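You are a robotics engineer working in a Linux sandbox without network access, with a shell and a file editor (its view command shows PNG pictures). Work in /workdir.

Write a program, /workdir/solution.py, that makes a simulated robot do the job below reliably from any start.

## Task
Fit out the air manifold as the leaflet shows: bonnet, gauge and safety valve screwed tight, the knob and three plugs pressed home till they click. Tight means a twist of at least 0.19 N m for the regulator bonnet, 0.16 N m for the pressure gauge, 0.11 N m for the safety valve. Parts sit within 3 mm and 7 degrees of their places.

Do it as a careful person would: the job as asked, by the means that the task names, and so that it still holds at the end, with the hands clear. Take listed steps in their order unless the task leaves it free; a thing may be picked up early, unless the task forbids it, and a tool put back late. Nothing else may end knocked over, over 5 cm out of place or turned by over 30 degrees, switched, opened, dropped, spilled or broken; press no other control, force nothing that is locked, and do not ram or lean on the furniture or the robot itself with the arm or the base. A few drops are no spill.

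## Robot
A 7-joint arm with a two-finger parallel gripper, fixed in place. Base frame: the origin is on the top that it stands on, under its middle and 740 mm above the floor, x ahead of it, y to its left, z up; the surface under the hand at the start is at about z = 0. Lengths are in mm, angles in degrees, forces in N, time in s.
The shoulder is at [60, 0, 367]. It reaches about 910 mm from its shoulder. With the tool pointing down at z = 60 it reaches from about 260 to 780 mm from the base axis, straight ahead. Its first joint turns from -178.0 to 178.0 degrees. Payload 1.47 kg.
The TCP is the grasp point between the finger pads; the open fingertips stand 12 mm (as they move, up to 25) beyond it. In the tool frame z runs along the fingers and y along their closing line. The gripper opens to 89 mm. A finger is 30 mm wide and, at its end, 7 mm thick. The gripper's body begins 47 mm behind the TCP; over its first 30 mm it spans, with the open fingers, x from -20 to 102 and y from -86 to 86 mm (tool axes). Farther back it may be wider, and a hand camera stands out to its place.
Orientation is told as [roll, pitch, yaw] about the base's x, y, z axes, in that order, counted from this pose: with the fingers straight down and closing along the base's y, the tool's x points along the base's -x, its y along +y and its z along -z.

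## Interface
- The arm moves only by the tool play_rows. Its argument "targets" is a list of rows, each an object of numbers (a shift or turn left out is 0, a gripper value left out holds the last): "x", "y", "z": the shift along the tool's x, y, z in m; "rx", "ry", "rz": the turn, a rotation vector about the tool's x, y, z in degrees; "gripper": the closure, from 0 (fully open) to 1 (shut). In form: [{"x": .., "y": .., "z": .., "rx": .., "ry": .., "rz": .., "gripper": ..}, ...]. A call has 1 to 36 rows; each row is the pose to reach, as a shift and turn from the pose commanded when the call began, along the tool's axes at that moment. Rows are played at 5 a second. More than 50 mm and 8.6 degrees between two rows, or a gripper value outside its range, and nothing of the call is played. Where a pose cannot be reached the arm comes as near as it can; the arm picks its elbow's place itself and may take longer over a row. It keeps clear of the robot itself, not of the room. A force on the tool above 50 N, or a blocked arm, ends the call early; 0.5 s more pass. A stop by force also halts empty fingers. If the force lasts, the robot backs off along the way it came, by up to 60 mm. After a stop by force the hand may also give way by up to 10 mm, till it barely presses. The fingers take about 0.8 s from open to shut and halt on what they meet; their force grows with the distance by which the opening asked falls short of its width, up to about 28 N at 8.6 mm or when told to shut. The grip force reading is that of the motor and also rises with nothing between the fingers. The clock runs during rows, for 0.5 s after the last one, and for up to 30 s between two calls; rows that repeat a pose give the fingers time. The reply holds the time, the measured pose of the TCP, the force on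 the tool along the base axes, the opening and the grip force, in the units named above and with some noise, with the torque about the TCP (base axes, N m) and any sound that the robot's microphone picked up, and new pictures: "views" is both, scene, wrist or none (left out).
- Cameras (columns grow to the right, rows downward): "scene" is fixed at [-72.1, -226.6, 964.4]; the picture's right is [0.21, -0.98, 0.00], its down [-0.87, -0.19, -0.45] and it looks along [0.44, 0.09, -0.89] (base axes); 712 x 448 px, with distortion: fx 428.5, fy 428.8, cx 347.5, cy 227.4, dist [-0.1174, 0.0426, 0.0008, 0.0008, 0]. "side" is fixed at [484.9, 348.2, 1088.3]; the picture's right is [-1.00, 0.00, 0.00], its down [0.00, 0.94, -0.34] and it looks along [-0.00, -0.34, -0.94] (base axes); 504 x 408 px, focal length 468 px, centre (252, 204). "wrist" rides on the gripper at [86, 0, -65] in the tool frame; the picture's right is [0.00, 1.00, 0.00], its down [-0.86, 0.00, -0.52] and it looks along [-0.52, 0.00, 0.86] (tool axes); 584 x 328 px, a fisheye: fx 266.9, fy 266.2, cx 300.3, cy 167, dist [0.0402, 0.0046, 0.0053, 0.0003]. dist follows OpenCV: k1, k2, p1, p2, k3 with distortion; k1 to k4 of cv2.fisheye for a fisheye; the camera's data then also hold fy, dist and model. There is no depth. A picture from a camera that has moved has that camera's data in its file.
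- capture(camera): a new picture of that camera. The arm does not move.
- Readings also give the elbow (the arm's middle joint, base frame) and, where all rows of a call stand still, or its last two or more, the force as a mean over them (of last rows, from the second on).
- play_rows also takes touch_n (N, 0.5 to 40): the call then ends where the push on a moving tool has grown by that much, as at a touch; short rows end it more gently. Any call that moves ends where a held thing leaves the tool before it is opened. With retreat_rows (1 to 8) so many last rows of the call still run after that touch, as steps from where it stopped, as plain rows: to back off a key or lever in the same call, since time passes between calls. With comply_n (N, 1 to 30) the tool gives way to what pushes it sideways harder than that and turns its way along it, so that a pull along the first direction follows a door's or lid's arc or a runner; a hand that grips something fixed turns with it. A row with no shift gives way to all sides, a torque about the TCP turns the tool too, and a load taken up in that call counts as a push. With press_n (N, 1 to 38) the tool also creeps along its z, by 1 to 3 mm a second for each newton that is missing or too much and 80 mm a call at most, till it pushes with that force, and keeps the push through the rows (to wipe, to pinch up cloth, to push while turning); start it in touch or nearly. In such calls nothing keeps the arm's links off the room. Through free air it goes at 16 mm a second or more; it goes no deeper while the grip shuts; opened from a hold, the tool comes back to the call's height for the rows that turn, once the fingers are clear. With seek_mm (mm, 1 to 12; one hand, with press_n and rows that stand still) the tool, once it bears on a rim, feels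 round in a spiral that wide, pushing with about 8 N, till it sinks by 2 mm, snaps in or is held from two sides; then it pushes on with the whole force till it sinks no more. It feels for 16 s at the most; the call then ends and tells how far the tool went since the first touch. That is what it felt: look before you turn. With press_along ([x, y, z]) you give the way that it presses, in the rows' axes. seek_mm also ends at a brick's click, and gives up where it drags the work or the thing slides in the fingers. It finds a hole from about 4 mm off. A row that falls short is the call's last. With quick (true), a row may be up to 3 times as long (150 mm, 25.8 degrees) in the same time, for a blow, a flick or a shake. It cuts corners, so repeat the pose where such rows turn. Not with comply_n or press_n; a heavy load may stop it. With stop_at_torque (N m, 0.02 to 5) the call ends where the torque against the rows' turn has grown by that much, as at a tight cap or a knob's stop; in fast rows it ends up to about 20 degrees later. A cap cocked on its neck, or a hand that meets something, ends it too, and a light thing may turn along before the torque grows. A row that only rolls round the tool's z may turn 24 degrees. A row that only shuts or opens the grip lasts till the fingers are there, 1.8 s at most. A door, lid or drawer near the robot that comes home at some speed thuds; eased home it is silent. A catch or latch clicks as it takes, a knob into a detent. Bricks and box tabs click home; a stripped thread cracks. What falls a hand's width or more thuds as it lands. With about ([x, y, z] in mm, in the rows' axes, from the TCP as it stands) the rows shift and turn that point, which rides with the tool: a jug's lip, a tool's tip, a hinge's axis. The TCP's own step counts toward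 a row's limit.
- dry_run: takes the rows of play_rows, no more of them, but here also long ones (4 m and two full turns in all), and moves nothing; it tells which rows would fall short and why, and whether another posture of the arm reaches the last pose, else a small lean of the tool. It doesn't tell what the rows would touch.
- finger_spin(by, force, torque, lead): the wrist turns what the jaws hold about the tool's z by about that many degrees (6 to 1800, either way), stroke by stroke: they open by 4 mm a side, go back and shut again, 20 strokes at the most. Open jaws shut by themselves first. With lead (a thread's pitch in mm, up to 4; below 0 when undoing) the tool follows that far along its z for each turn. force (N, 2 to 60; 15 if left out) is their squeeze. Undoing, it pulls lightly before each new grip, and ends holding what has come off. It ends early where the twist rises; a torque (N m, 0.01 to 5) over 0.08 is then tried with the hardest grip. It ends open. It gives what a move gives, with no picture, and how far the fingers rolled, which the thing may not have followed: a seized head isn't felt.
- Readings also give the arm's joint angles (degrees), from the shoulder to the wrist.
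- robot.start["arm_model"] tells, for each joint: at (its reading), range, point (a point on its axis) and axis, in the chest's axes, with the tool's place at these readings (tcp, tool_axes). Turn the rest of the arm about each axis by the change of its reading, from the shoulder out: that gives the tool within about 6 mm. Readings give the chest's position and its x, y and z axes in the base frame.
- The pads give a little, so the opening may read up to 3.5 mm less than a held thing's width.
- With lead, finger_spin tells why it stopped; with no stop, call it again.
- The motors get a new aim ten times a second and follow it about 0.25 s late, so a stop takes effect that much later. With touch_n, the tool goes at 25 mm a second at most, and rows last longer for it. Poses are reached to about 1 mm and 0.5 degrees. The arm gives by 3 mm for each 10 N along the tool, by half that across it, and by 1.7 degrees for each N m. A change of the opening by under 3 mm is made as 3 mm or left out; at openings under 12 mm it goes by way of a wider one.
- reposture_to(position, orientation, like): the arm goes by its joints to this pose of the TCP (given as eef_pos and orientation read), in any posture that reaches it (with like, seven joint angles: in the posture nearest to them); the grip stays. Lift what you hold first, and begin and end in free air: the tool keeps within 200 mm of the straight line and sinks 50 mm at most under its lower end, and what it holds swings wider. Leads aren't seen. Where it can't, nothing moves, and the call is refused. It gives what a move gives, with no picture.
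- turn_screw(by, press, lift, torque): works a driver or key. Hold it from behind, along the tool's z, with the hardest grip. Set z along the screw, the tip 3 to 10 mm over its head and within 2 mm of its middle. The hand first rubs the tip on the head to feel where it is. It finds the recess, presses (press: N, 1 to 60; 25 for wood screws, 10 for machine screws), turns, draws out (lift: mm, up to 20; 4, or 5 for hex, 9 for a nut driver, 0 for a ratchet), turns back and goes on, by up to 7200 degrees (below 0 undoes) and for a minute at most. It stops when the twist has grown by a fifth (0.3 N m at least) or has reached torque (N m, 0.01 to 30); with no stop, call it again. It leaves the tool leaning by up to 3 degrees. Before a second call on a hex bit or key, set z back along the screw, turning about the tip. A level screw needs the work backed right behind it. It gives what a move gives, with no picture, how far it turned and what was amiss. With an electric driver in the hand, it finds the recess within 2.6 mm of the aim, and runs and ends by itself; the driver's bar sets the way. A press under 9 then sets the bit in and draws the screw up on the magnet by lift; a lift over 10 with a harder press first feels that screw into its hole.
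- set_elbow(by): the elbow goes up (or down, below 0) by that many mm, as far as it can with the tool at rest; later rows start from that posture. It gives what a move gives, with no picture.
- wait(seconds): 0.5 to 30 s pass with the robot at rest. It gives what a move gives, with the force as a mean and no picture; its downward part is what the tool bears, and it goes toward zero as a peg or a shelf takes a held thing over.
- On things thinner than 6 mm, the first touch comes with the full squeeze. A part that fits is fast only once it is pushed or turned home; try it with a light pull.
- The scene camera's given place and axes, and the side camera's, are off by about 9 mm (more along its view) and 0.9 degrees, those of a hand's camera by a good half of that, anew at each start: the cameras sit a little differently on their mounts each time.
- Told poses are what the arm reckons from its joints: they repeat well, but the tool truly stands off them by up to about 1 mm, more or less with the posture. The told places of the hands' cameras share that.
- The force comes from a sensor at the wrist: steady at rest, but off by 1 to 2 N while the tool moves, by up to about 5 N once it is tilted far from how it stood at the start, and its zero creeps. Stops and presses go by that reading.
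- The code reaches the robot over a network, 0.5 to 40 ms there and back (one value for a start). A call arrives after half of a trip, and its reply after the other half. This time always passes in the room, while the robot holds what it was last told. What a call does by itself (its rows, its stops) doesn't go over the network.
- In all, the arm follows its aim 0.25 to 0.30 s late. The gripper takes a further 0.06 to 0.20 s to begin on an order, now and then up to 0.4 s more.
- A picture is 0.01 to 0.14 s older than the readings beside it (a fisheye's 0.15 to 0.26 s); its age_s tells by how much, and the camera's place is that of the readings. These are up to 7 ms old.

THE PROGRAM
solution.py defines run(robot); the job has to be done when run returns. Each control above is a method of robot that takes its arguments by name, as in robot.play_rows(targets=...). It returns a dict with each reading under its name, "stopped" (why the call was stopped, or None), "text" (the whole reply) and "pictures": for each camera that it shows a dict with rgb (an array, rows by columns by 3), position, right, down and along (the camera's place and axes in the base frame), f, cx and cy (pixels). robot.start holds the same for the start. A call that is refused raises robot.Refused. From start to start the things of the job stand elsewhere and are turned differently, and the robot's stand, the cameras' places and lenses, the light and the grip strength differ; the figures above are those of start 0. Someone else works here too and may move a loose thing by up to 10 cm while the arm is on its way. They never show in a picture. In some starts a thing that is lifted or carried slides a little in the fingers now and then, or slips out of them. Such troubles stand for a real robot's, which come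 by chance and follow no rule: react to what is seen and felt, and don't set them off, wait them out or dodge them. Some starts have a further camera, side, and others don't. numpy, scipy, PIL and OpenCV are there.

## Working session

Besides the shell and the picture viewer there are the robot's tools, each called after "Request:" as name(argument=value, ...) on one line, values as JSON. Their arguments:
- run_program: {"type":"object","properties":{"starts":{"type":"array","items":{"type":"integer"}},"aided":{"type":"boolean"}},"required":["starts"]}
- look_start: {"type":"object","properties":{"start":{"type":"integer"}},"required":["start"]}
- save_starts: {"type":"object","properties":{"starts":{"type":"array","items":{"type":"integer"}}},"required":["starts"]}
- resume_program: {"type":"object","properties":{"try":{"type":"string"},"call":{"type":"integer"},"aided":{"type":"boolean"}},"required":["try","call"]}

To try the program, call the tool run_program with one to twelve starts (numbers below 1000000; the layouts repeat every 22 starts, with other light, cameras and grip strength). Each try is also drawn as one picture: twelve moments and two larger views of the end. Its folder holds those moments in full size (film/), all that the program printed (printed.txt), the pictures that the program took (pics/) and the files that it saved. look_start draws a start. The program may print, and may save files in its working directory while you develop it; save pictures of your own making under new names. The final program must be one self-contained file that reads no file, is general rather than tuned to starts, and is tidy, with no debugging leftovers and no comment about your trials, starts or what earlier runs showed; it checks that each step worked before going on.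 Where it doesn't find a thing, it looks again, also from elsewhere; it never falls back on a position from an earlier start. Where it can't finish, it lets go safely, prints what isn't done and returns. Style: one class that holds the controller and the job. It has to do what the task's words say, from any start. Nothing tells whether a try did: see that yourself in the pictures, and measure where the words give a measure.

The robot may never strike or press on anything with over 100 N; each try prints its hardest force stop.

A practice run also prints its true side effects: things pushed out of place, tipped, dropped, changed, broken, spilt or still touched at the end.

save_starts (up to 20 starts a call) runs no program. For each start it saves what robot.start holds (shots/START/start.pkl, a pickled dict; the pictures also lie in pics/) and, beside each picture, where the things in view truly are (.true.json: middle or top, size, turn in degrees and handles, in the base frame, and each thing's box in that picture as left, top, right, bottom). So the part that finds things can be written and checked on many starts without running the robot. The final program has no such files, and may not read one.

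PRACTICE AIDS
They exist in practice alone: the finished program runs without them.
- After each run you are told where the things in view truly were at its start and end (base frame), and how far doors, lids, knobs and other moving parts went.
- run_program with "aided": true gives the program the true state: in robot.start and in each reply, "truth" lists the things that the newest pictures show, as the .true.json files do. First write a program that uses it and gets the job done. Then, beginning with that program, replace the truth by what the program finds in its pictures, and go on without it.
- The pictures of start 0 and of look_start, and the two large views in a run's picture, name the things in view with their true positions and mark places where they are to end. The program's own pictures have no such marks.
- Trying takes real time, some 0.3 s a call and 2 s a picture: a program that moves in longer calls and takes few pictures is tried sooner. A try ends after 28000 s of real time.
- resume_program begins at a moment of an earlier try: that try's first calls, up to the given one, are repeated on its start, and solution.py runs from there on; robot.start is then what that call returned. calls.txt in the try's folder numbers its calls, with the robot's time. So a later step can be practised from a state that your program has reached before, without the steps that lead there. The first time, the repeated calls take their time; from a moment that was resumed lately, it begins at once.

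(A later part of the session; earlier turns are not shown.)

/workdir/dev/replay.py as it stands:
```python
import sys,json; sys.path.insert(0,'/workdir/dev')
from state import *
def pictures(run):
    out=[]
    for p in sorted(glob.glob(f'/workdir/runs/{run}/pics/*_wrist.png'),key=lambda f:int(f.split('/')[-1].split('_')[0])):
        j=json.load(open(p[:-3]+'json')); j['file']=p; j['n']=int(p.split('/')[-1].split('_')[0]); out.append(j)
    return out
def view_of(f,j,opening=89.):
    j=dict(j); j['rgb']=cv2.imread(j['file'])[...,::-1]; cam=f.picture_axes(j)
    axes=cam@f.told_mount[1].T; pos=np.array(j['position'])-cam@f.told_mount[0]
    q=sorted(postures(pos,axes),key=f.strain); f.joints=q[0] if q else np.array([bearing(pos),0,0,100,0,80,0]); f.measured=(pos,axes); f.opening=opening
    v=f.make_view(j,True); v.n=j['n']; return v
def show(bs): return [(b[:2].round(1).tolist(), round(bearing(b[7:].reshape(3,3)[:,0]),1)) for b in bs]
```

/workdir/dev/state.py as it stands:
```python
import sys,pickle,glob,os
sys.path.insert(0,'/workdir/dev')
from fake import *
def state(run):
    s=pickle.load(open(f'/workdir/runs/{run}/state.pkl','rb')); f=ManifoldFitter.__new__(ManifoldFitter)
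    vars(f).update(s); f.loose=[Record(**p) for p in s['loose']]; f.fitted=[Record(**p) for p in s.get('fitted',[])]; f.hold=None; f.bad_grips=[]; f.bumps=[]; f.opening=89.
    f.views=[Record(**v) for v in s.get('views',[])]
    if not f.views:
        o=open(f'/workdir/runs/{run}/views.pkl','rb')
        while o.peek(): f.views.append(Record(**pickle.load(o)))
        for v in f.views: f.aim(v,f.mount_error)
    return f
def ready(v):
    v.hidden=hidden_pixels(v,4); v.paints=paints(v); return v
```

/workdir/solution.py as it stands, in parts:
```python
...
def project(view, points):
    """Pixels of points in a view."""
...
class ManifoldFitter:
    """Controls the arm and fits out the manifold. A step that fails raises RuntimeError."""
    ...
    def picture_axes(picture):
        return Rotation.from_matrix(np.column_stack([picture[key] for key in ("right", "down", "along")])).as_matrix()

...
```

View /tmp/m.png

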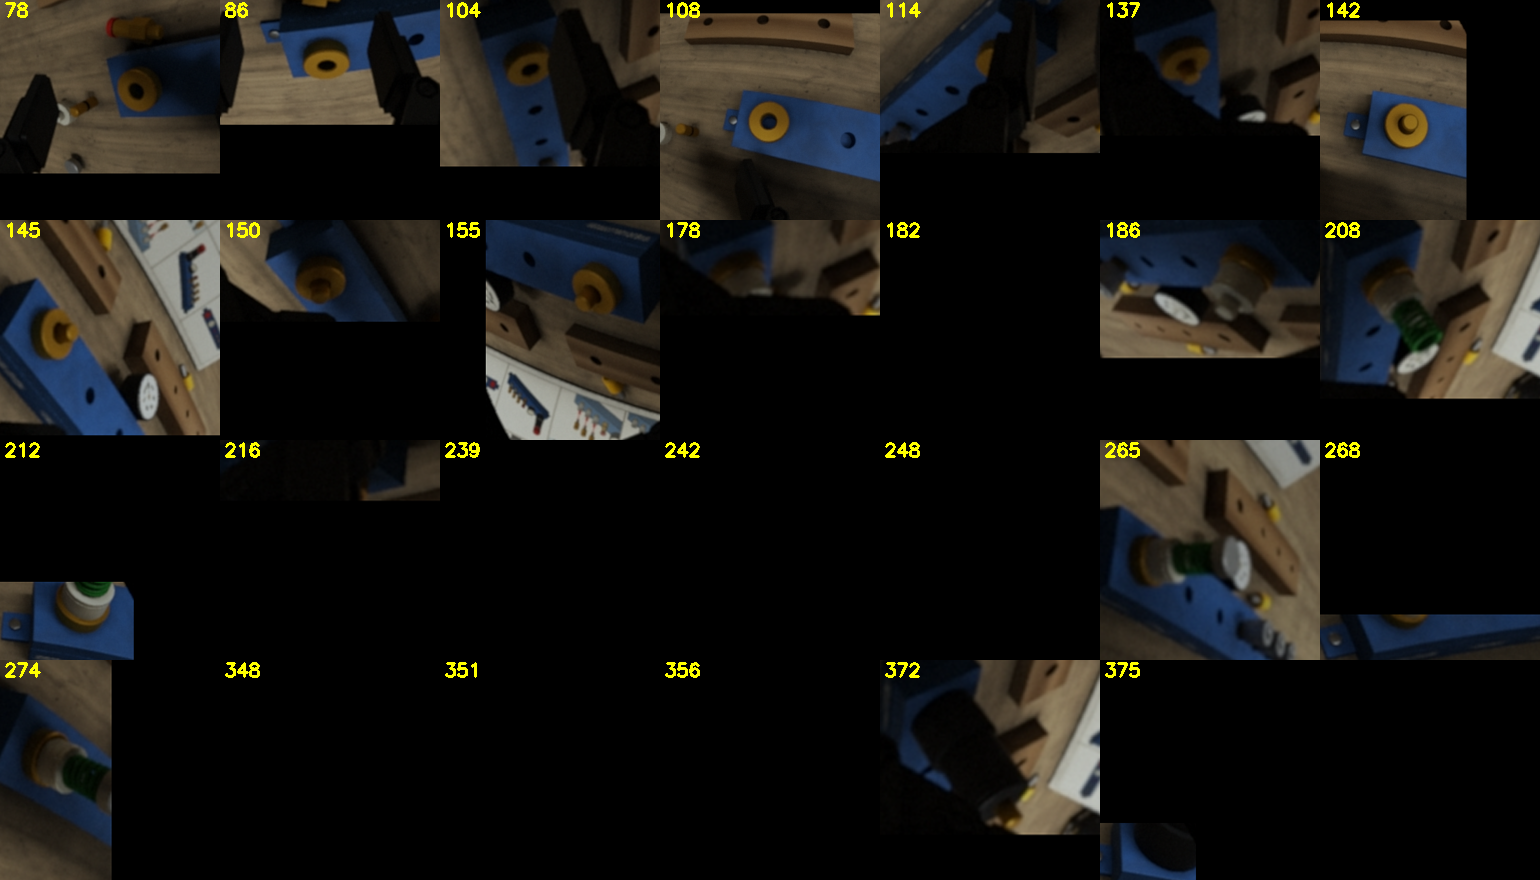

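Request:
run_program(starts=[1076,1077,1078,1079,1080,1081,1082,1083,1084,1085,1086], aided=false)

```text
start 1076: the program ran to its end; ended at 1299 s after 858 calls; force stops 0; side effects: none; picture: runs/053_start1076/film.png
truly, at the start (base frame, mm): valve poppet middle [619.0, 381.0, 18.0], turned 7.0 degrees; nylon piston middle [484.0, 387.0, 13.0], turned -117.0 degrees; coil spring middle [706.0, 329.0, 14.0], turned -172.0 degrees; spring seat middle [617.0, 278.0, 9.0], turned 123.0 degrees; regulator bonnet middle [370.0, 481.0, 21.0], turned 144.0 degrees; regulator knob middle [221.0, 245.0, 10.0], turned 68.0 degrees; pressure gauge middle [265.0, 454.0, 21.0], turned 51.0 degrees; safety valve middle [215.0, 60.0, 11.0], turned 123.0 degrees; blanking plug middle [399.0, 184.0, 9.0], turned -38.0 degrees; blanking plug middle [402.0, 79.0, 9.0], turned -8.0 degrees; blanking plug middle [85.0, 282.0, 9.0], turned 104.0 degrees; drilled block middle [516.0, 262.0, 9.0], turned -135.0 degrees; plug block middle [309.0, 28.0, 12.0], turned -129.0 degrees; leaflet middle [608.0, 76.0, 133.0], turned -138.0 degrees
truly, at the end (base frame, mm): valve poppet middle [414.0, 329.0, 40.0], turned -6.0 degrees; nylon piston middle [414.0, 329.0, 59.0], turned -131.0 degrees; coil spring middle [414.0, 329.0, 76.0], turned -105.0 degrees; spring seat middle [414.0, 329.0, 90.0], turned 62.0 degrees; regulator bonnet middle [414.0, 329.0, 76.0], turned 47.0 degrees; regulator knob middle [414.0, 329.0, 115.0], turned 53.0 degrees; pressure gauge middle [364.0, 279.0, 45.0], turned -53.0 degrees; safety valve middle [322.0, 237.0, 50.0], turned 107.0 degrees; blanking plug middle [233.0, 148.0, 65.0], turned 54.0 degrees; blanking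 plug middle [262.0, 177.0, 65.0], turned 129.0 degrees; blanking plug middle [290.0, 205.0, 65.0], turned 131.0 degrees; plug block middle [309.0, 28.0, 12.0], turned -129.0 degrees; drilled block middle [516.0, 262.0, 9.0], turned -135.0 degrees; leaflet middle [608.0, 76.0, 133.0], turned -138.0 degrees
The bonnet is tight at 0.32 N m.
The knob is home, with a click.
The gauge is tight at 0.27 N m.
Trying again: stopped in row 6: the held thing left the tool; the commanded pose is now the measured one.
The valve is tight at 0.22 N m.
The plug is home, with a click.
Trying again: the held thing left the tool; the commanded pose is now the measured one.
The plug is home, with a click.
The plug is home, with a click.
Done: the manifold is fitted out.

start 1077: the program ran to its end; ended at 1251 s after 810 calls; force stops 0; side effects: none; picture: runs/053_start1077/film.png
truly, at the start (base frame, mm): valve poppet middle [268.0, 255.0, 18.0], turned 56.0 degrees; nylon piston middle [749.0, 343.0, 13.0], turned -155.0 degrees; coil spring middle [591.0, 344.0, 14.0], turned -172.0 degrees; spring seat middle [522.0, 296.0, 9.0], turned -122.0 degrees; regulator bonnet middle [217.0, 287.0, 21.0], turned -147.0 degrees; regulator knob middle [250.0, 197.0, 10.0], turned 12.0 degrees; pressure gauge middle [369.0, 361.0, 21.0], turned 176.0 degrees; safety valve middle [618.0, 246.0, 11.0], turned 102.0 degrees; blanking plug middle [439.0, 192.0, 9.0], turned -172.0 degrees; blanking plug middle [303.0, 84.0, 9.0], turned -160.0 degrees; blanking plug middle [405.0, 33.0, 27.0], turned 122.0 degrees
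truly, at the end (base frame, mm): valve poppet middle [414.0, 258.0, 40.0], turned 41.0 degrees; nylon piston middle [414.0, 258.0, 59.0], turned 130.0 degrees; coil spring middle [414.0, 258.0, 76.0], turned 68.0 degrees; spring seat middle [414.0, 258.0, 90.0], turned 103.0 degrees; regulator bonnet middle [414.0, 258.0, 76.0], turned 51.0 degrees; regulator knob middle [414.0, 258.0, 115.0], turned -3.0 degrees; pressure gauge middle [364.0, 209.0, 45.0], turned 81.0 degrees; safety valve middle [322.0, 166.0, 50.0], turned -46.0 degrees; blanking plug middle [290.0, 134.0, 65.0], turned 119.0 degrees; blanking plug middle [262.0, 106.0, 65.0], turned 141.0 degrees; blanking plug middle [233.0, 78.0, 65.0], turned -103.0 degrees; plug block middle [341.0, -27.0, 12.0], turned -138.0 degrees; drilled block middle [516.0, 191.0, 9.0], turned -135.0 degrees; leaflet middle [594.0, -44.0, 133.0], turned -142.0 degrees
The bonnet is tight at 0.32 N m.
The knob is home, with a click.
The gauge is tight at 0.27 N m.
The valve is tight at 0.20 N m.
The plug is home, with a click.
The plug is home, with a click.
The plug is home, with a click.
Done: the manifold is fitted out.

start 1078: the program ran to its end; ended at 1277 s after 865 calls; force stops 0; side effects: none; picture: runs/053_start1078/film.png
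truly, at the start (base frame, mm): valve poppet middle [406.0, -177.0, 18.0], turned -11.0 degrees; nylon piston middle [567.0, 6.0, 13.0], turned -9.0 degrees; coil spring middle [568.0, 90.0, 14.0], turned -77.0 degrees; spring seat middle [720.0, -205.0, 9.0], turned -56.0 degrees; regulator bonnet middle [842.0, -142.0, 21.0], turned -124.0 degrees; regulator knob middle [431.0, -48.0, 10.0], turned -147.0 degrees; pressure gauge middle [644.0, -153.0, 21.0], turned -179.0 degrees; safety valve middle [306.0, -55.0, 11.0], turned 162.0 degrees; blanking plug middle [194.0, -32.0, 9.0], turned -152.0 degrees; blanking plug middle [64.0, -251.0, 9.0], turned 57.0 degrees; blanking plug middle [227.0, -300.0, 9.0], turned -51.0 degrees; leaflet middle [368.0, -449.0, 133.0], turned 176.0 degrees; plug block middle [270.0, -230.0, 12.0], turned 180.0 degrees; drilled block middle [550.0, -230.0, 9.0], turned 180.0 degrees
truly, at the end (base frame, mm): valve poppet middle [525.0, -110.0, 40.0], turned -99.0 degrees; nylon piston middle [524.0, -111.0, 59.0], turned -86.0 degrees; coil spring middle [524.0, -111.0, 76.0], turned -122.0 degrees; spring seat middle [524.0, -112.0, 90.0], turned -115.0 degrees; regulator bonnet middle [525.0, -110.0, 76.0], turned 21.0 degrees; regulator knob middle [525.0, -110.0, 115.0], turned -177.0 degrees; pressure gauge middle [455.0, -110.0, 45.0], turned 81.0 degrees; safety valve middle [395.0, -110.0, 50.0], turned -99.0 degrees; blanking plug middle [350.0, -110.0, 65.0], turned 60.0 degrees; blanking plug middle [270.0, -110.0, 65.0], turned -121.0 degrees; blanking plug middle [310.0, -110.0, 65.0], turned 63.0 degrees; plug block middle [270.0, -230.0, 12.0], turned 180.0 degrees; drilled block middle [550.0, -230.0, 9.0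], turned 180.0 degrees; leaflet middle [368.0, -449.0, 133.0], turned 176.0 degrees
The bonnet is tight at 0.31 N m.
The knob is home, with a click.
The gauge is tight at 0.29 N m.
The valve is tight at 0.24 N m.
The plug is home, with a click.
The plug is home, with a click.
The plug is home, with a click.
Done: the manifold is fitted out.

start 1079: the program ran to its end; ended at 1429 s after 929 calls; force stops 0; side effects: none; picture: runs/053_start1079/film.png
truly, at the start (base frame, mm): valve poppet middle [829.0, 130.0, 18.0], turned -180.0 degrees; nylon piston middle [500.0, 123.0, 13.0], turned 70.0 degrees; coil spring middle [423.0, 245.0, 14.0], turned -149.0 degrees; spring seat middle [463.0, 311.0, 9.0], turned 27.0 degrees; regulator bonnet middle [684.0, 375.0, 21.0], turned -78.0 degrees; regulator knob middle [388.0, 210.0, 10.0], turned -139.0 degrees; pressure gauge middle [539.0, 424.0, 21.0], turned 149.0 degrees; safety valve middle [543.0, 297.0, 11.0], turned 160.0 degrees; blanking plug middle [287.0, 196.0, 9.0], turned -176.0 degrees; blanking plug middle [556.0, 41.0, 9.0], turned 89.0 degrees; blanking plug middle [281.0, -140.0, 9.0], turned -145.0 degrees; drilled block middle [622.0, 155.0, 9.0], turned -135.0 degrees; plug block middle [424.0, -43.0, 12.0], turned -135.0 degrees
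truly, at the end (base frame, mm): valve poppet middle [520.0, 223.0, 40.0], turned -163.0 degrees; nylon piston middle [520.0, 222.0, 59.0], turned -5.0 degrees; coil spring middle [520.0, 223.0, 76.0], turned 61.0 degrees; spring seat middle [520.0, 223.0, 90.0], turned -2.0 degrees; regulator bonnet middle [520.0, 223.0, 76.0], turned -138.0 degrees; regulator knob middle [520.0, 223.0, 115.0], turned 176.0 degrees; pressure gauge middle [470.0, 173.0, 45.0], turned -142.0 degrees; safety valve middle [428.0, 131.0, 50.0], turned -42.0 degrees; blanking plug middle [396.0, 99.0, 65.0], turned 90.0 degrees; blanking plug middle [368.0, 71.0, 65.0], turned -105.0 degrees; blanking plug middle [340.0, 42.0, 65.0], turned 86.0 degrees; plug block middle [424.0, -43.0, 12.0], turned -135.0 degrees; leaflet middle [602.0, -151.0, 133.0], turned -136.0 degrees; drilled block middle [622.0, 155.0, 9.0], turned -135.0 degrees
The bonnet is tight at 0.32 N m.
The knob is home, with a click.
Trying again: the gauge is not seen where it was.
Trying again: stopped in row 1: the held thing left the tool; the commanded pose is now the measured one.
Trying again: the gauge is not seen where it was.
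The gauge is tight at 0.28 N m.
The valve is tight at 0.17 N m.
The plug is home, with a click.
The plug is home, with a click.
The plug is home, with a click.
Done: the manifold is fitted out.

start 1080: the program ran to its end; ended at 1213 s after 808 calls; force stops 0; side effects: none; picture: runs/053_start1080/film.png
truly, at the start (base frame, mm): valve poppet middle [702.0, -82.0, 18.0], turned 150.0 degrees; nylon piston middle [643.0, 84.0, 13.0], turned -104.0 degrees; coil spring middle [624.0, 20.0, 14.0], turned 165.0 degrees; spring seat middle [688.0, -311.0, 9.0], turned -32.0 degrees; regulator bonnet middle [741.0, 34.0, 21.0], turned 105.0 degrees; regulator knob middle [123.0, -330.0, 10.0], turned 48.0 degrees; pressure gauge middle [619.0, -134.0, 21.0], turned 158.0 degrees; safety valve middle [297.0, -285.0, 11.0], turned 19.0 degrees; blanking plug middle [364.0, -30.0, 9.0], turned -5.0 degrees; blanking plug middle [473.0, -166.0, 9.0], turned 134.0 degrees; blanking plug middle [198.0, -123.0, 9.0], turned 18.0 degrees; drilled block middle [550.0, -230.0, 9.0], turned -180.0 degrees; plug block middle [270.0, -230.0, 12.0], turned 180.0 degrees; leaflet middle [416.0, -447.0, 133.0], turned 180.0 degrees
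truly, at the end (base frame, mm): valve poppet middle [525.0, -110.0, 40.0], turned 45.0 degrees; nylon piston middle [525.0, -110.0, 59.0], turned -150.0 degrees; coil spring middle [525.0, -110.0, 76.0], turned 120.0 degrees; spring seat middle [525.0, -110.0, 90.0], turned -168.0 degrees; regulator bonnet middle [525.0, -110.0, 76.0], turned 20.0 degrees; regulator knob middle [525.0, -110.0, 115.0], turned 93.0 degrees; pressure gauge middle [455.0, -110.0, 45.0], turned 78.0 degrees; safety valve middle [395.0, -110.0, 50.0], turned -107.0 degrees; blanking plug middle [350.0, -110.0, 65.0], turned -102.0 degrees; blanking plug middle [310.0, -110.0, 65.0], turned 91.0 degrees; blanking plug middle [270.0, -110.0, 65.0], turned 87.0 degrees; plug block middle [270.0, -230.0, 12.0], turned 180.0 degrees; drilled block middle [550.0, -230.0, 9.0], turned -180.0 degrees; leaflet middle [416.0, -447.0, 133.0], turned 180.0 degrees
Trying again: the fingers closed on 0.0 mm, which is not the plug.
The bonnet is tight at 0.31 N m.
The knob is home, with a click.
The gauge is tight at 0.26 N m.
The valve is tight at 0.24 N m.
The plug is home, with a click.
The plug is home, with a click.
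The plug is home, with a click.
Done: the manifold is fitted out.

start 1081: the program ran to its end; ended at 1560 s after 1024 calls; force stops 0; side effects: none; picture: runs/053_start1081/film.png
truly, at the start (base frame, mm): valve poppet middle [234.0, -391.0, 18.0], turned 142.0 degrees; nylon piston middle [674.0, -363.0, 13.0], turned 6.0 degrees; coil spring middle [467.0, -151.0, 14.0], turned -72.0 degrees; spring seat middle [327.0, -68.0, 9.0], turned 108.0 degrees; regulator bonnet middle [541.0, 6.0, 21.0], turned 151.0 degrees; regulator knob middle [67.0, -179.0, 10.0], turned -114.0 degrees; pressure gauge middle [659.0, -219.0, 21.0], turned -76.0 degrees; safety valve middle [302.0, -347.0, 11.0], turned 89.0 degrees; blanking plug middle [-4.0, -346.0, 9.0], turned 162.0 degrees; blanking plug middle [270.0, -117.0, 9.0], turned -131.0 degrees; blanking plug middle [215.0, -277.0, 9.0], turned -107.0 degrees; drilled block middle [450.0, -330.0, 9.0], turned 180.0 degrees; leaflet middle [398.0, -548.0, 133.0], turned -177.0 degrees
truly, at the end (base frame, mm): valve poppet middle [425.0, -210.0, 40.0], turned 112.0 degrees; nylon piston middle [426.0, -210.0, 59.0], turned 36.0 degrees; coil spring middle [426.0, -210.0, 76.0], turned -163.0 degrees; spring seat middle [426.0, -210.0, 90.0], turned -59.0 degrees; regulator bonnet middle [425.0, -210.0, 76.0], turned 177.0 degrees; regulator knob middle [425.0, -210.0, 115.0], turned 67.0 degrees; pressure gauge middle [355.0, -210.0, 45.0], turned -178.0 degrees; safety valve middle [295.0, -210.0, 50.0], turned -93.0 degrees; blanking plug middle [210.0, -210.0, 65.0], turned -74.0 degrees; blanking plug middle [170.0, -210.0, 65.0], turned -107.0 degrees; blanking plug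 middle [250.0, -210.0, 65.0], turned -169.0 degrees; plug block middle [170.0, -330.0, 12.0], turned 180.0 degrees; drilled block middle [450.0, -330.0, 9.0], turned 180.0 degrees; leaflet middle [398.0, -548.0, 133.0], turned -177.0 degrees
Trying again: the fingers closed on 0.0 mm, which is not the plug.
Trying again: the held thing left the tool; the commanded pose is now the measured one.
Trying again: the seat was not in its place.
Trying again: stopped in row 5: the held thing left the tool; the commanded pose is now the measured one.
The bonnet is tight at 0.29 N m.
The knob is home, with a click.
The gauge is tight at 0.25 N m.
The valve is tight at 0.20 N m.
The plug is home, with a click.
The plug is home, with a click.
The plug is home, with a click.
Done: the manifold is fitted out.

start 1082: the program ran to its end; ended at 1192 s after 780 calls; force stops 0; side effects: none; picture: runs/053_start1082/film.png
truly, at the start (base frame, mm): valve poppet middle [445.0, 307.0, 18.0], turned 14.0 degrees; nylon piston middle [567.0, 614.0, 13.0], turned 131.0 degrees; coil spring middle [322.0, 374.0, 14.0], turned -167.0 degrees; spring seat middle [510.0, 322.0, 9.0], turned 166.0 degrees; regulator bonnet middle [588.0, 454.0, 21.0], turned -109.0 degrees; regulator knob middle [258.0, 353.0, 10.0], turned 153.0 degrees; pressure gauge middle [675.0, 323.0, 21.0], turned -51.0 degrees; safety valve middle [595.0, 366.0, 17.0], turned 151.0 degrees; blanking plug middle [271.0, 59.0, 9.0], turned -106.0 degrees; blanking plug middle [451.0, 56.0, 9.0], turned -139.0 degrees; blanking plug middle [459.0, 139.0, 9.0], turned 163.0 degrees; plug block middle [424.0, 170.0, 12.0], turned -135.0 degrees
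truly, at the end (base frame, mm): valve poppet middle [520.0, 435.0, 40.0], turned 59.0 degrees; nylon piston middle [520.0, 435.0, 59.0], turned 146.0 degrees; coil spring middle [521.0, 436.0, 76.0], turned 43.0 degrees; spring seat middle [521.0, 436.0, 90.0], turned 166.0 degrees; regulator bonnet middle [520.0, 435.0, 76.0], turned 63.0 degrees; regulator knob middle [520.0, 435.0, 115.0], turned 123.0 degrees; pressure gauge middle [470.0, 385.0, 45.0], turned -122.0 degrees; safety valve middle [428.0, 343.0, 50.0], turned -60.0 degrees; blanking plug middle [340.0, 255.0, 66.0], turned -44.0 degrees; blanking plug middle [368.0, 283.0, 65.0], turned -44.0 degrees; blanking plug middle [396.0, 311.0, 65.0], turned -24.0 degrees; plug block middle [424.0, 170.0, 12.0], turned -135.0 degrees; drilled block middle [651.0, 360.0, 9.0], turned -125.0 degrees; leaflet middle [704.0, 118.0, 133.0], turned -132.0 degrees
The bonnet is tight at 0.31 N m.
The knob is home, with a click.
The gauge is tight at 0.28 N m.
The valve is tight at 0.18 N m.
The plug is home, with a click.
The plug is home, with a click.
The plug is home, with a click.
Done: the manifold is fitted out.

start 1083: the program ran to its end; ended at 1323 s after 853 calls; force stops 0; side effects: none; picture: runs/053_start1083/film.png
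truly, at the start (base frame, mm): valve poppet middle [390.0, 64.0, 18.0], turned -46.0 degrees; nylon piston middle [600.0, 340.0, 13.0], turned -164.0 degrees; coil spring middle [690.0, 362.0, 14.0], turned 41.0 degrees; spring seat middle [597.0, 96.0, 9.0], turned -164.0 degrees; regulator bonnet middle [518.0, 261.0, 21.0], turned -120.0 degrees; regulator knob middle [259.0, 205.0, 10.0], turned -72.0 degrees; pressure gauge middle [414.0, 381.0, 21.0], turned 158.0 degrees; safety valve middle [434.0, -29.0, 11.0], turned -71.0 degrees; blanking plug middle [327.0, 229.0, 9.0], turned -4.0 degrees; blanking plug middle [326.0, 6.0, 9.0], turned -161.0 degrees; blanking plug middle [227.0, -192.0, 9.0], turned 57.0 degrees; leaflet middle [667.0, -29.0, 133.0], turned -128.0 degrees; plug block middle [371.0, -40.0, 12.0], turned -134.0 degrees; drilled block middle [578.0, 174.0, 9.0], turned -130.0 degrees
truly, at the end (base frame, mm): valve poppet middle [449.0, 223.0, 40.0], turned -121.0 degrees; nylon piston middle [450.0, 223.0, 59.0], turned 122.0 degrees; coil spring middle [450.0, 223.0, 76.0], turned 25.0 degrees; spring seat middle [450.0, 223.0, 90.0], turned 161.0 degrees; regulator bonnet middle [449.0, 223.0, 76.0], turned -59.0 degrees; regulator knob middle [449.0, 223.0, 115.0], turned -87.0 degrees; pressure gauge middle [400.0, 173.0, 45.0], turned 79.0 degrees; safety valve middle [357.0, 131.0, 50.0], turned -39.0 degrees; blanking plug middle [325.0, 99.0, 65.0], turned 104.0 degrees; blanking plug middle [297.0, 71.0, 65.0], turned 138.0 degrees; blanking plug middle [269.0, 42.0, 65.0], turned -98.0 degrees; plug block middle [371.0, -40.0, 12.0], turned -134.0 degrees; drilled block middle [578.0, 174.0, 9.0], turned -130.0 degrees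; leaflet middle [667.0, -29.0, 133.0], turned -128.0 degrees
Trying again: stopped in row 5: the held thing left the tool; the commanded pose is now the measured one.
The bonnet is tight at 0.32 N m.
The knob is home, with a click.
The gauge is tight at 0.24 N m.
The valve is tight at 0.26 N m.
The plug is home, with a click.
The plug is home, with a click.
The plug is home, with a click.
Done: the manifold is fitted out.

start 1084: the program ran to its end; ended at 1399 s after 930 calls; force stops 0; side effects: none; picture: runs/053_start1084/film.png
truly, at the start (base frame, mm): valve poppet middle [126.0, 300.0, 18.0], turned -58.0 degrees; nylon piston middle [190.0, 674.0, 13.0], turned -144.0 degrees; coil spring middle [402.0, 503.0, 14.0], turned -2.0 degrees; spring seat middle [307.0, 395.0, 9.0], turned 11.0 degrees; regulator bonnet middle [48.0, 591.0, 21.0], turned -97.0 degrees; regulator knob middle [168.0, 112.0, 10.0], turned -42.0 degrees; pressure gauge middle [-13.0, 443.0, 21.0], turned 157.0 degrees; safety valve middle [375.0, 654.0, 11.0], turned -79.0 degrees; blanking plug middle [247.0, 173.0, 9.0], turned -122.0 degrees; blanking plug middle [169.0, 339.0, 9.0], turned 73.0 degrees; blanking plug middle [300.0, 60.0, 9.0], turned -26.0 degrees
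truly, at the end (base frame, mm): valve poppet middle [210.0, 475.0, 40.0], turned -88.0 degrees; nylon piston middle [210.0, 476.0, 59.0], turned -173.0 degrees; coil spring middle [210.0, 475.0, 76.0], turned -77.0 degrees; spring seat middle [210.0, 475.0, 90.0], turned 102.0 degrees; regulator bonnet middle [210.0, 475.0, 76.0], turned 38.0 degrees; regulator knob middle [210.0, 475.0, 115.0], turned -150.0 degrees; pressure gauge middle [210.0, 405.0, 45.0], turned 37.0 degrees; safety valve middle [210.0, 345.0, 50.0], turned 4.0 degrees; blanking plug middle [210.0, 220.0, 65.0], turned -87.0 degrees; blanking plug middle [210.0, 300.0, 65.0], turned -126.0 degrees; blanking plug middle [210.0, 260.0, 65.0], turned -14.0 degrees; plug block middle [330.0, 220.0, 12.0], turned -90.0 degrees; leaflet middle [534.0, 242.0, 133.0], turned -104.0 degrees; drilled block middle [338.0, 543.0, 9.0], turned -92.0 degrees
Trying again: the fingers closed on 0.0 mm, which is not the plug.
Trying again: the held thing left the tool; the commanded pose is now the measured one.
Trying again: the seat was not in its place.
The bonnet is tight at 0.30 N m.
The knob is home, with a click.
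The gauge is tight at 0.25 N m.
The valve is tight at 0.18 N m.
The plug is home, with a click.
The plug is home, with a click.
The plug is home, with a click.
Done: the manifold is fitted out.

start 1085: the program ran to its end; ended at 1341 s after 871 calls; force stops 0; side effects: none; picture: runs/053_start1085/film.png
truly, at the start (base frame, mm): valve poppet middle [408.0, 411.0, 18.0], turned 14.0 degrees; nylon piston middle [202.0, 579.0, 13.0], turned 53.0 degrees; coil spring middle [434.0, 645.0, 14.0], turned -133.0 degrees; spring seat middle [214.0, 634.0, 9.0], turned -43.0 degrees; regulator bonnet middle [20.0, 498.0, 21.0], turned -34.0 degrees; regulator knob middle [79.0, 259.0, 10.0], turned -164.0 degrees; pressure gauge middle [360.0, 702.0, 21.0], turned -41.0 degrees; safety valve middle [168.0, 462.0, 11.0], turned -87.0 degrees; blanking plug middle [290.0, 372.0, 9.0], turned 170.0 degrees; blanking plug middle [291.0, 19.0, 9.0], turned -34.0 degrees; blanking plug middle [370.0, 368.0, 9.0], turned -108.0 degrees; plug block middle [330.0, 220.0, 12.0], turned -90.0 degrees; leaflet middle [546.0, 357.0, 133.0], turned -86.0 degrees; box of wood screws middle [610.0, -150.0, 26.0], turned -84.0 degrees
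truly, at the end (base frame, mm): valve poppet middle [210.0, 475.0, 40.0], turned -77.0 degrees; nylon piston middle [210.0, 476.0, 59.0], turned 38.0 degrees; coil spring middle [210.0, 475.0, 76.0], turned 2.0 degrees; regulator bonnet middle [210.0, 475.0, 76.0], turned -26.0 degrees; regulator knob middle [210.0, 475.0, 115.0], turned -75.0 degrees; pressure gauge middle [210.0, 405.0, 45.0], turned -52.0 degrees; safety valve middle [210.0, 345.0, 50.0], turned -166.0 degrees; blanking plug middle [210.0, 300.0, 66.0], turned -59.0 degrees; blanking plug middle [210.0, 260.0, 65.0], turned -11.0 degrees; blanking plug middle [210.0, 220.0, 65.0], turned 50.0 degrees; plug block middle [330.0, 220.0, 12.0], turned -90.0 degrees; drilled block middle [330.0, 500.0, 9.0], turned -90.0 degrees; leaflet middle [546.0, 357.0, 133.0], turned -86.0 degrees
Trying again: the fingers closed on 0.0 mm, which is not the seat.
The bonnet is tight at 0.30 N m.
Trying again: stopped in row 6: the held thing left the tool; the commanded pose is now the measured one.
The knob is home, with a click.
The gauge is tight at 0.27 N m.
The valve is tight at 0.18 N m.
The plug is home, with a click.
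Trying again: stopped in row 6: the held thing left the tool; the commanded pose is now the measured one.
The plug is home, with a click.
The plug is home, with a click.
Done: the manifold is fitted out.

start 1086: the program ran to its end; ended at 1299 s after 834 calls; force stops 0; side effects: none; picture: runs/053_start1086/film.png
truly, at the start (base frame, mm): valve poppet middle [359.0, 268.0, 18.0], turned -118.0 degrees; nylon piston middle [291.0, 131.0, 13.0], turned -42.0 degrees; coil spring middle [610.0, 299.0, 14.0], turned -124.0 degrees; spring seat middle [568.0, 242.0, 9.0], turned 145.0 degrees; regulator bonnet middle [669.0, 361.0, 21.0], turned -178.0 degrees; regulator knob middle [240.0, 26.0, 10.0], turned -167.0 degrees; pressure gauge middle [487.0, 371.0, 21.0], turned -43.0 degrees; safety valve middle [749.0, 189.0, 11.0], turned 27.0 degrees; blanking plug middle [500.0, 265.0, 9.0], turned -111.0 degrees; blanking plug middle [440.0, 40.0, 9.0], turned 129.0 degrees; blanking plug middle [241.0, -106.0, 9.0], turned -107.0 degrees
truly, at the end (base frame, mm): valve poppet middle [520.0, 223.0, 40.0], turned 152.0 degrees; nylon piston middle [520.0, 223.0, 59.0], turned -87.0 degrees; coil spring middle [520.0, 223.0, 76.0], turned 101.0 degrees; spring seat middle [520.0, 223.0, 90.0], turned 160.0 degrees; regulator bonnet middle [520.0, 223.0, 76.0], turned 62.0 degrees; regulator knob middle [520.0, 223.0, 115.0], turned 147.0 degrees; pressure gauge middle [470.0, 173.0, 45.0], turned -147.0 degrees; safety valve middle [428.0, 131.0, 50.0], turned -12.0 degrees; blanking plug middle [396.0, 99.0, 66.0], turned 75.0 degrees; blanking plug middle [339.0, 42.0, 65.0], turned 102.0 degrees; blanking plug middle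 [368.0, 71.0, 65.0], turned -60.0 degrees; plug block middle [424.0, -43.0, 12.0], turned -135.0 degrees; leaflet middle [612.0, -94.0, 133.0], turned -135.0 degrees; drilled block middle [622.0, 155.0, 9.0], turned -135.0 degrees
The bonnet is tight at 0.29 N m.
The knob is home, with a click.
The gauge is tight at 0.28 N m.
The valve is tight at 0.18 N m.
The plug is home, with a click.
The plug is home, with a click.
The plug is home, with a click.
Done: the manifold is fitted out.
```

```bash
cd /workdir; cmp solution.py /tmp/sol_052.py && cmp solution.py runs/053_start1085/solution.py && echo "final file is the tested one"; grep -c "open(\|truth\|pickle\|imwrite" solution.py; cat runs/05[23]_start*/printed.txt | grep "Trying" | sed 's/stopped in row [0-9]*: //' | sort | uniq -c; grep -l "left the tool" runs/05[23]_start*/printed.txt | wc -l; for k in bonnet gauge valve; do cat runs/05[23]_start*/printed.txt | grep "$k is tight" | sort | sed -n '1p;$p'; done; cat runs/05[23]_start*/printed.txt | grep "is home" | sort | uniq -c; python3 - <<'E'
import sys; sys.path.insert(0,'dev')
from replay import *
P=pictures('053_start1085'); ims=[]
for j in P[19:]:
    cam=ManifoldFitter.picture_axes(j)
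    v=Record(origin=np.array(j['position']),axes=cam,focal=np.array([j['f'],j['fy']]),centre=np.array([j['cx'],j['cy']]),dist=j['dist'],fisheye=True)
    c=np.array([210,475,85.]); px=project(v,c); z=1.6*np.linalg.norm(c-v.origin)/j['f']
    if not (30<px[0]<554 and 5<px[1]<323): continue
    im=cv2.warpAffine(cv2.imread(j['file']),np.c_[np.eye(2)*z,110-px*z],(220,220),flags=cv2.INTER_CUBIC)
    im=(255*(im/255.)**.7).astype(np.uint8)
    cv2.putText(im,str(j['n']),(4,16),0,.6,(0,255,255),2); ims.append(im)
ims=ims[:21]
cv2.imwrite('/tmp/m.png',np.vstack([np.hstack(ims[i:i+7]+[ims[0]*0]*(7-len(ims[i:i+7]))) for i in range(0,len(ims),7)]))
E
```

```text
final file is the tested one
0
      1 Trying again: no grip fitted the plug where it lay.
      4 Trying again: the fingers closed on 0.0 mm, which is not the plug.
      1 Trying again: the fingers closed on 0.0 mm, which is not the seat.
      2 Trying again: the gauge is not seen where it was.
     11 Trying again: the held thing left the tool; the commanded pose is now the measured one.
      1 Trying again: the plug is not seen where it was.
      1 Trying again: the plug was not in its place.
      2 Trying again: the seat was not in its place.
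7
The bonnet is tight at 0.29 N m.
The bonnet is tight at 0.33 N m.
The gauge is tight at 0.24 N m.
The gauge is tight at 0.30 N m.
The valve is tight at 0.17 N m.
The valve is tight at 0.26 N m.
     23 The knob is home, with a click.
     69 The plug is home, with a click.
```

View /tmp/m.png

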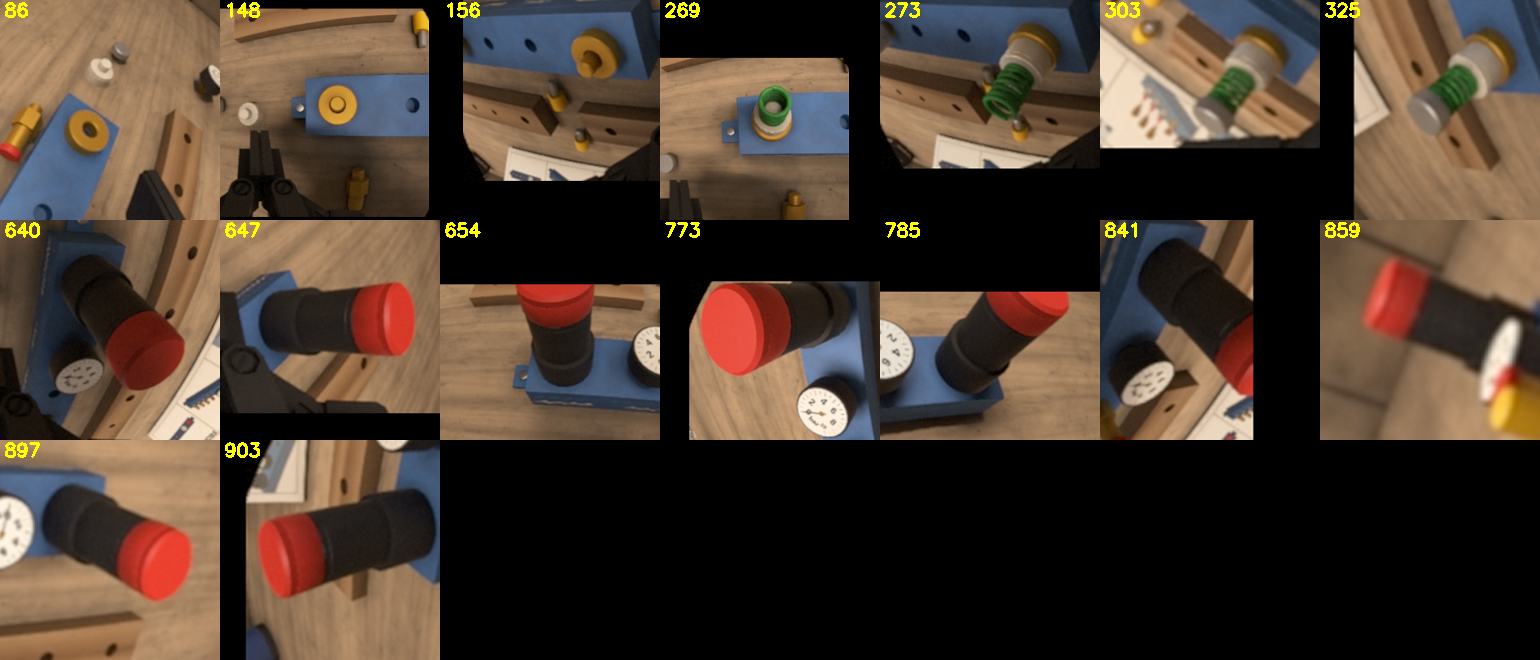

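View /workdir/runs/053_start1085/film.png

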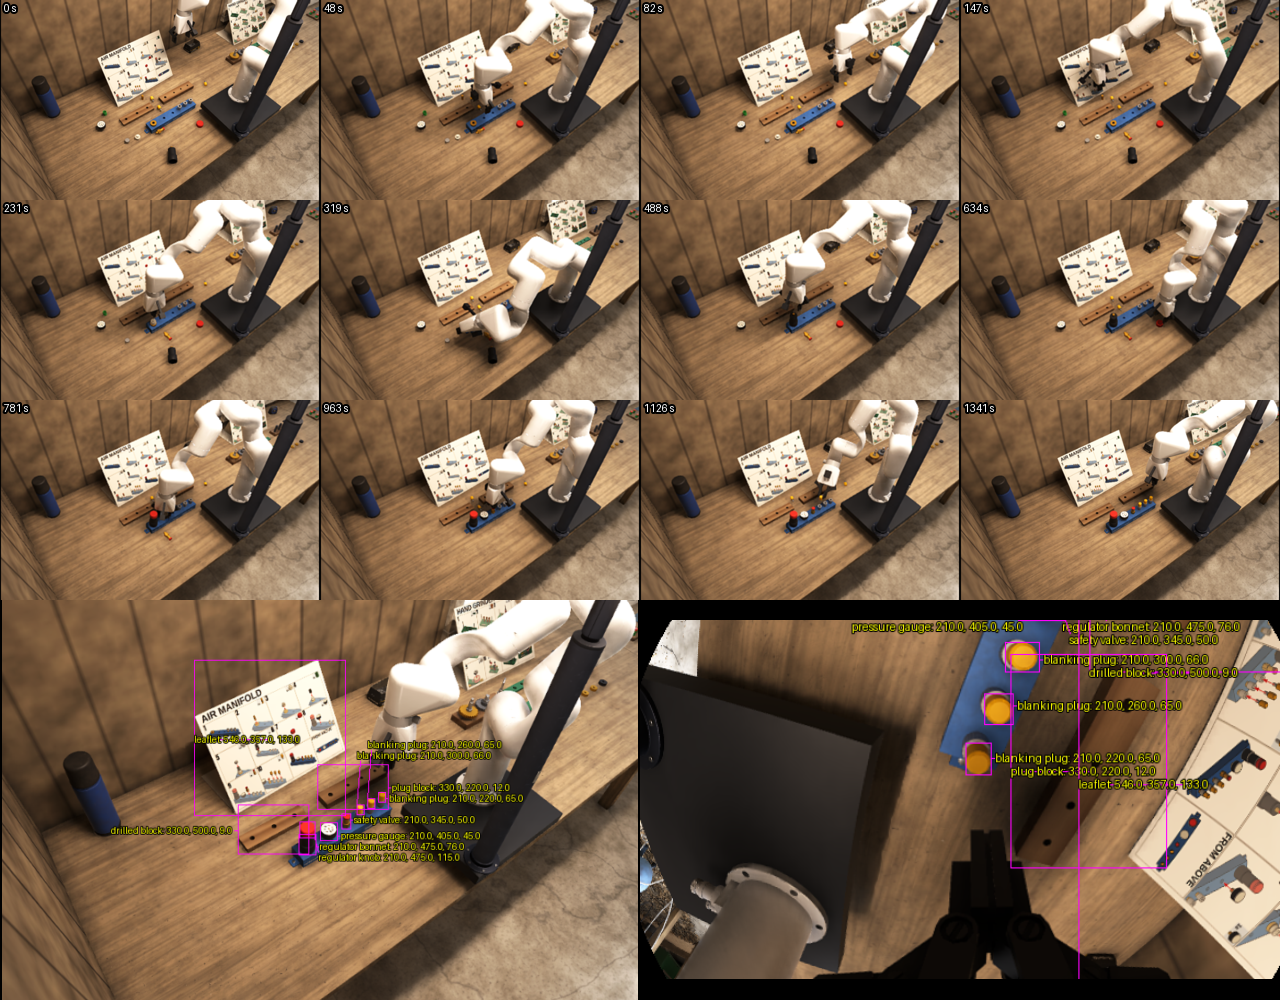

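```bash
cd /workdir && cmp solution.py /tmp/sol_052.py && echo "identical to tested build" && python3 -m py_compile solution.py && echo compiles && grep -c '^class ' solution.py && grep -nE "open\(|pickle|imwrite|imread|np\.load|\.save\(|truth" solution.py; wc -l solution.py
```

```text
identical to tested build
compiles
1
1902 solution.py
```

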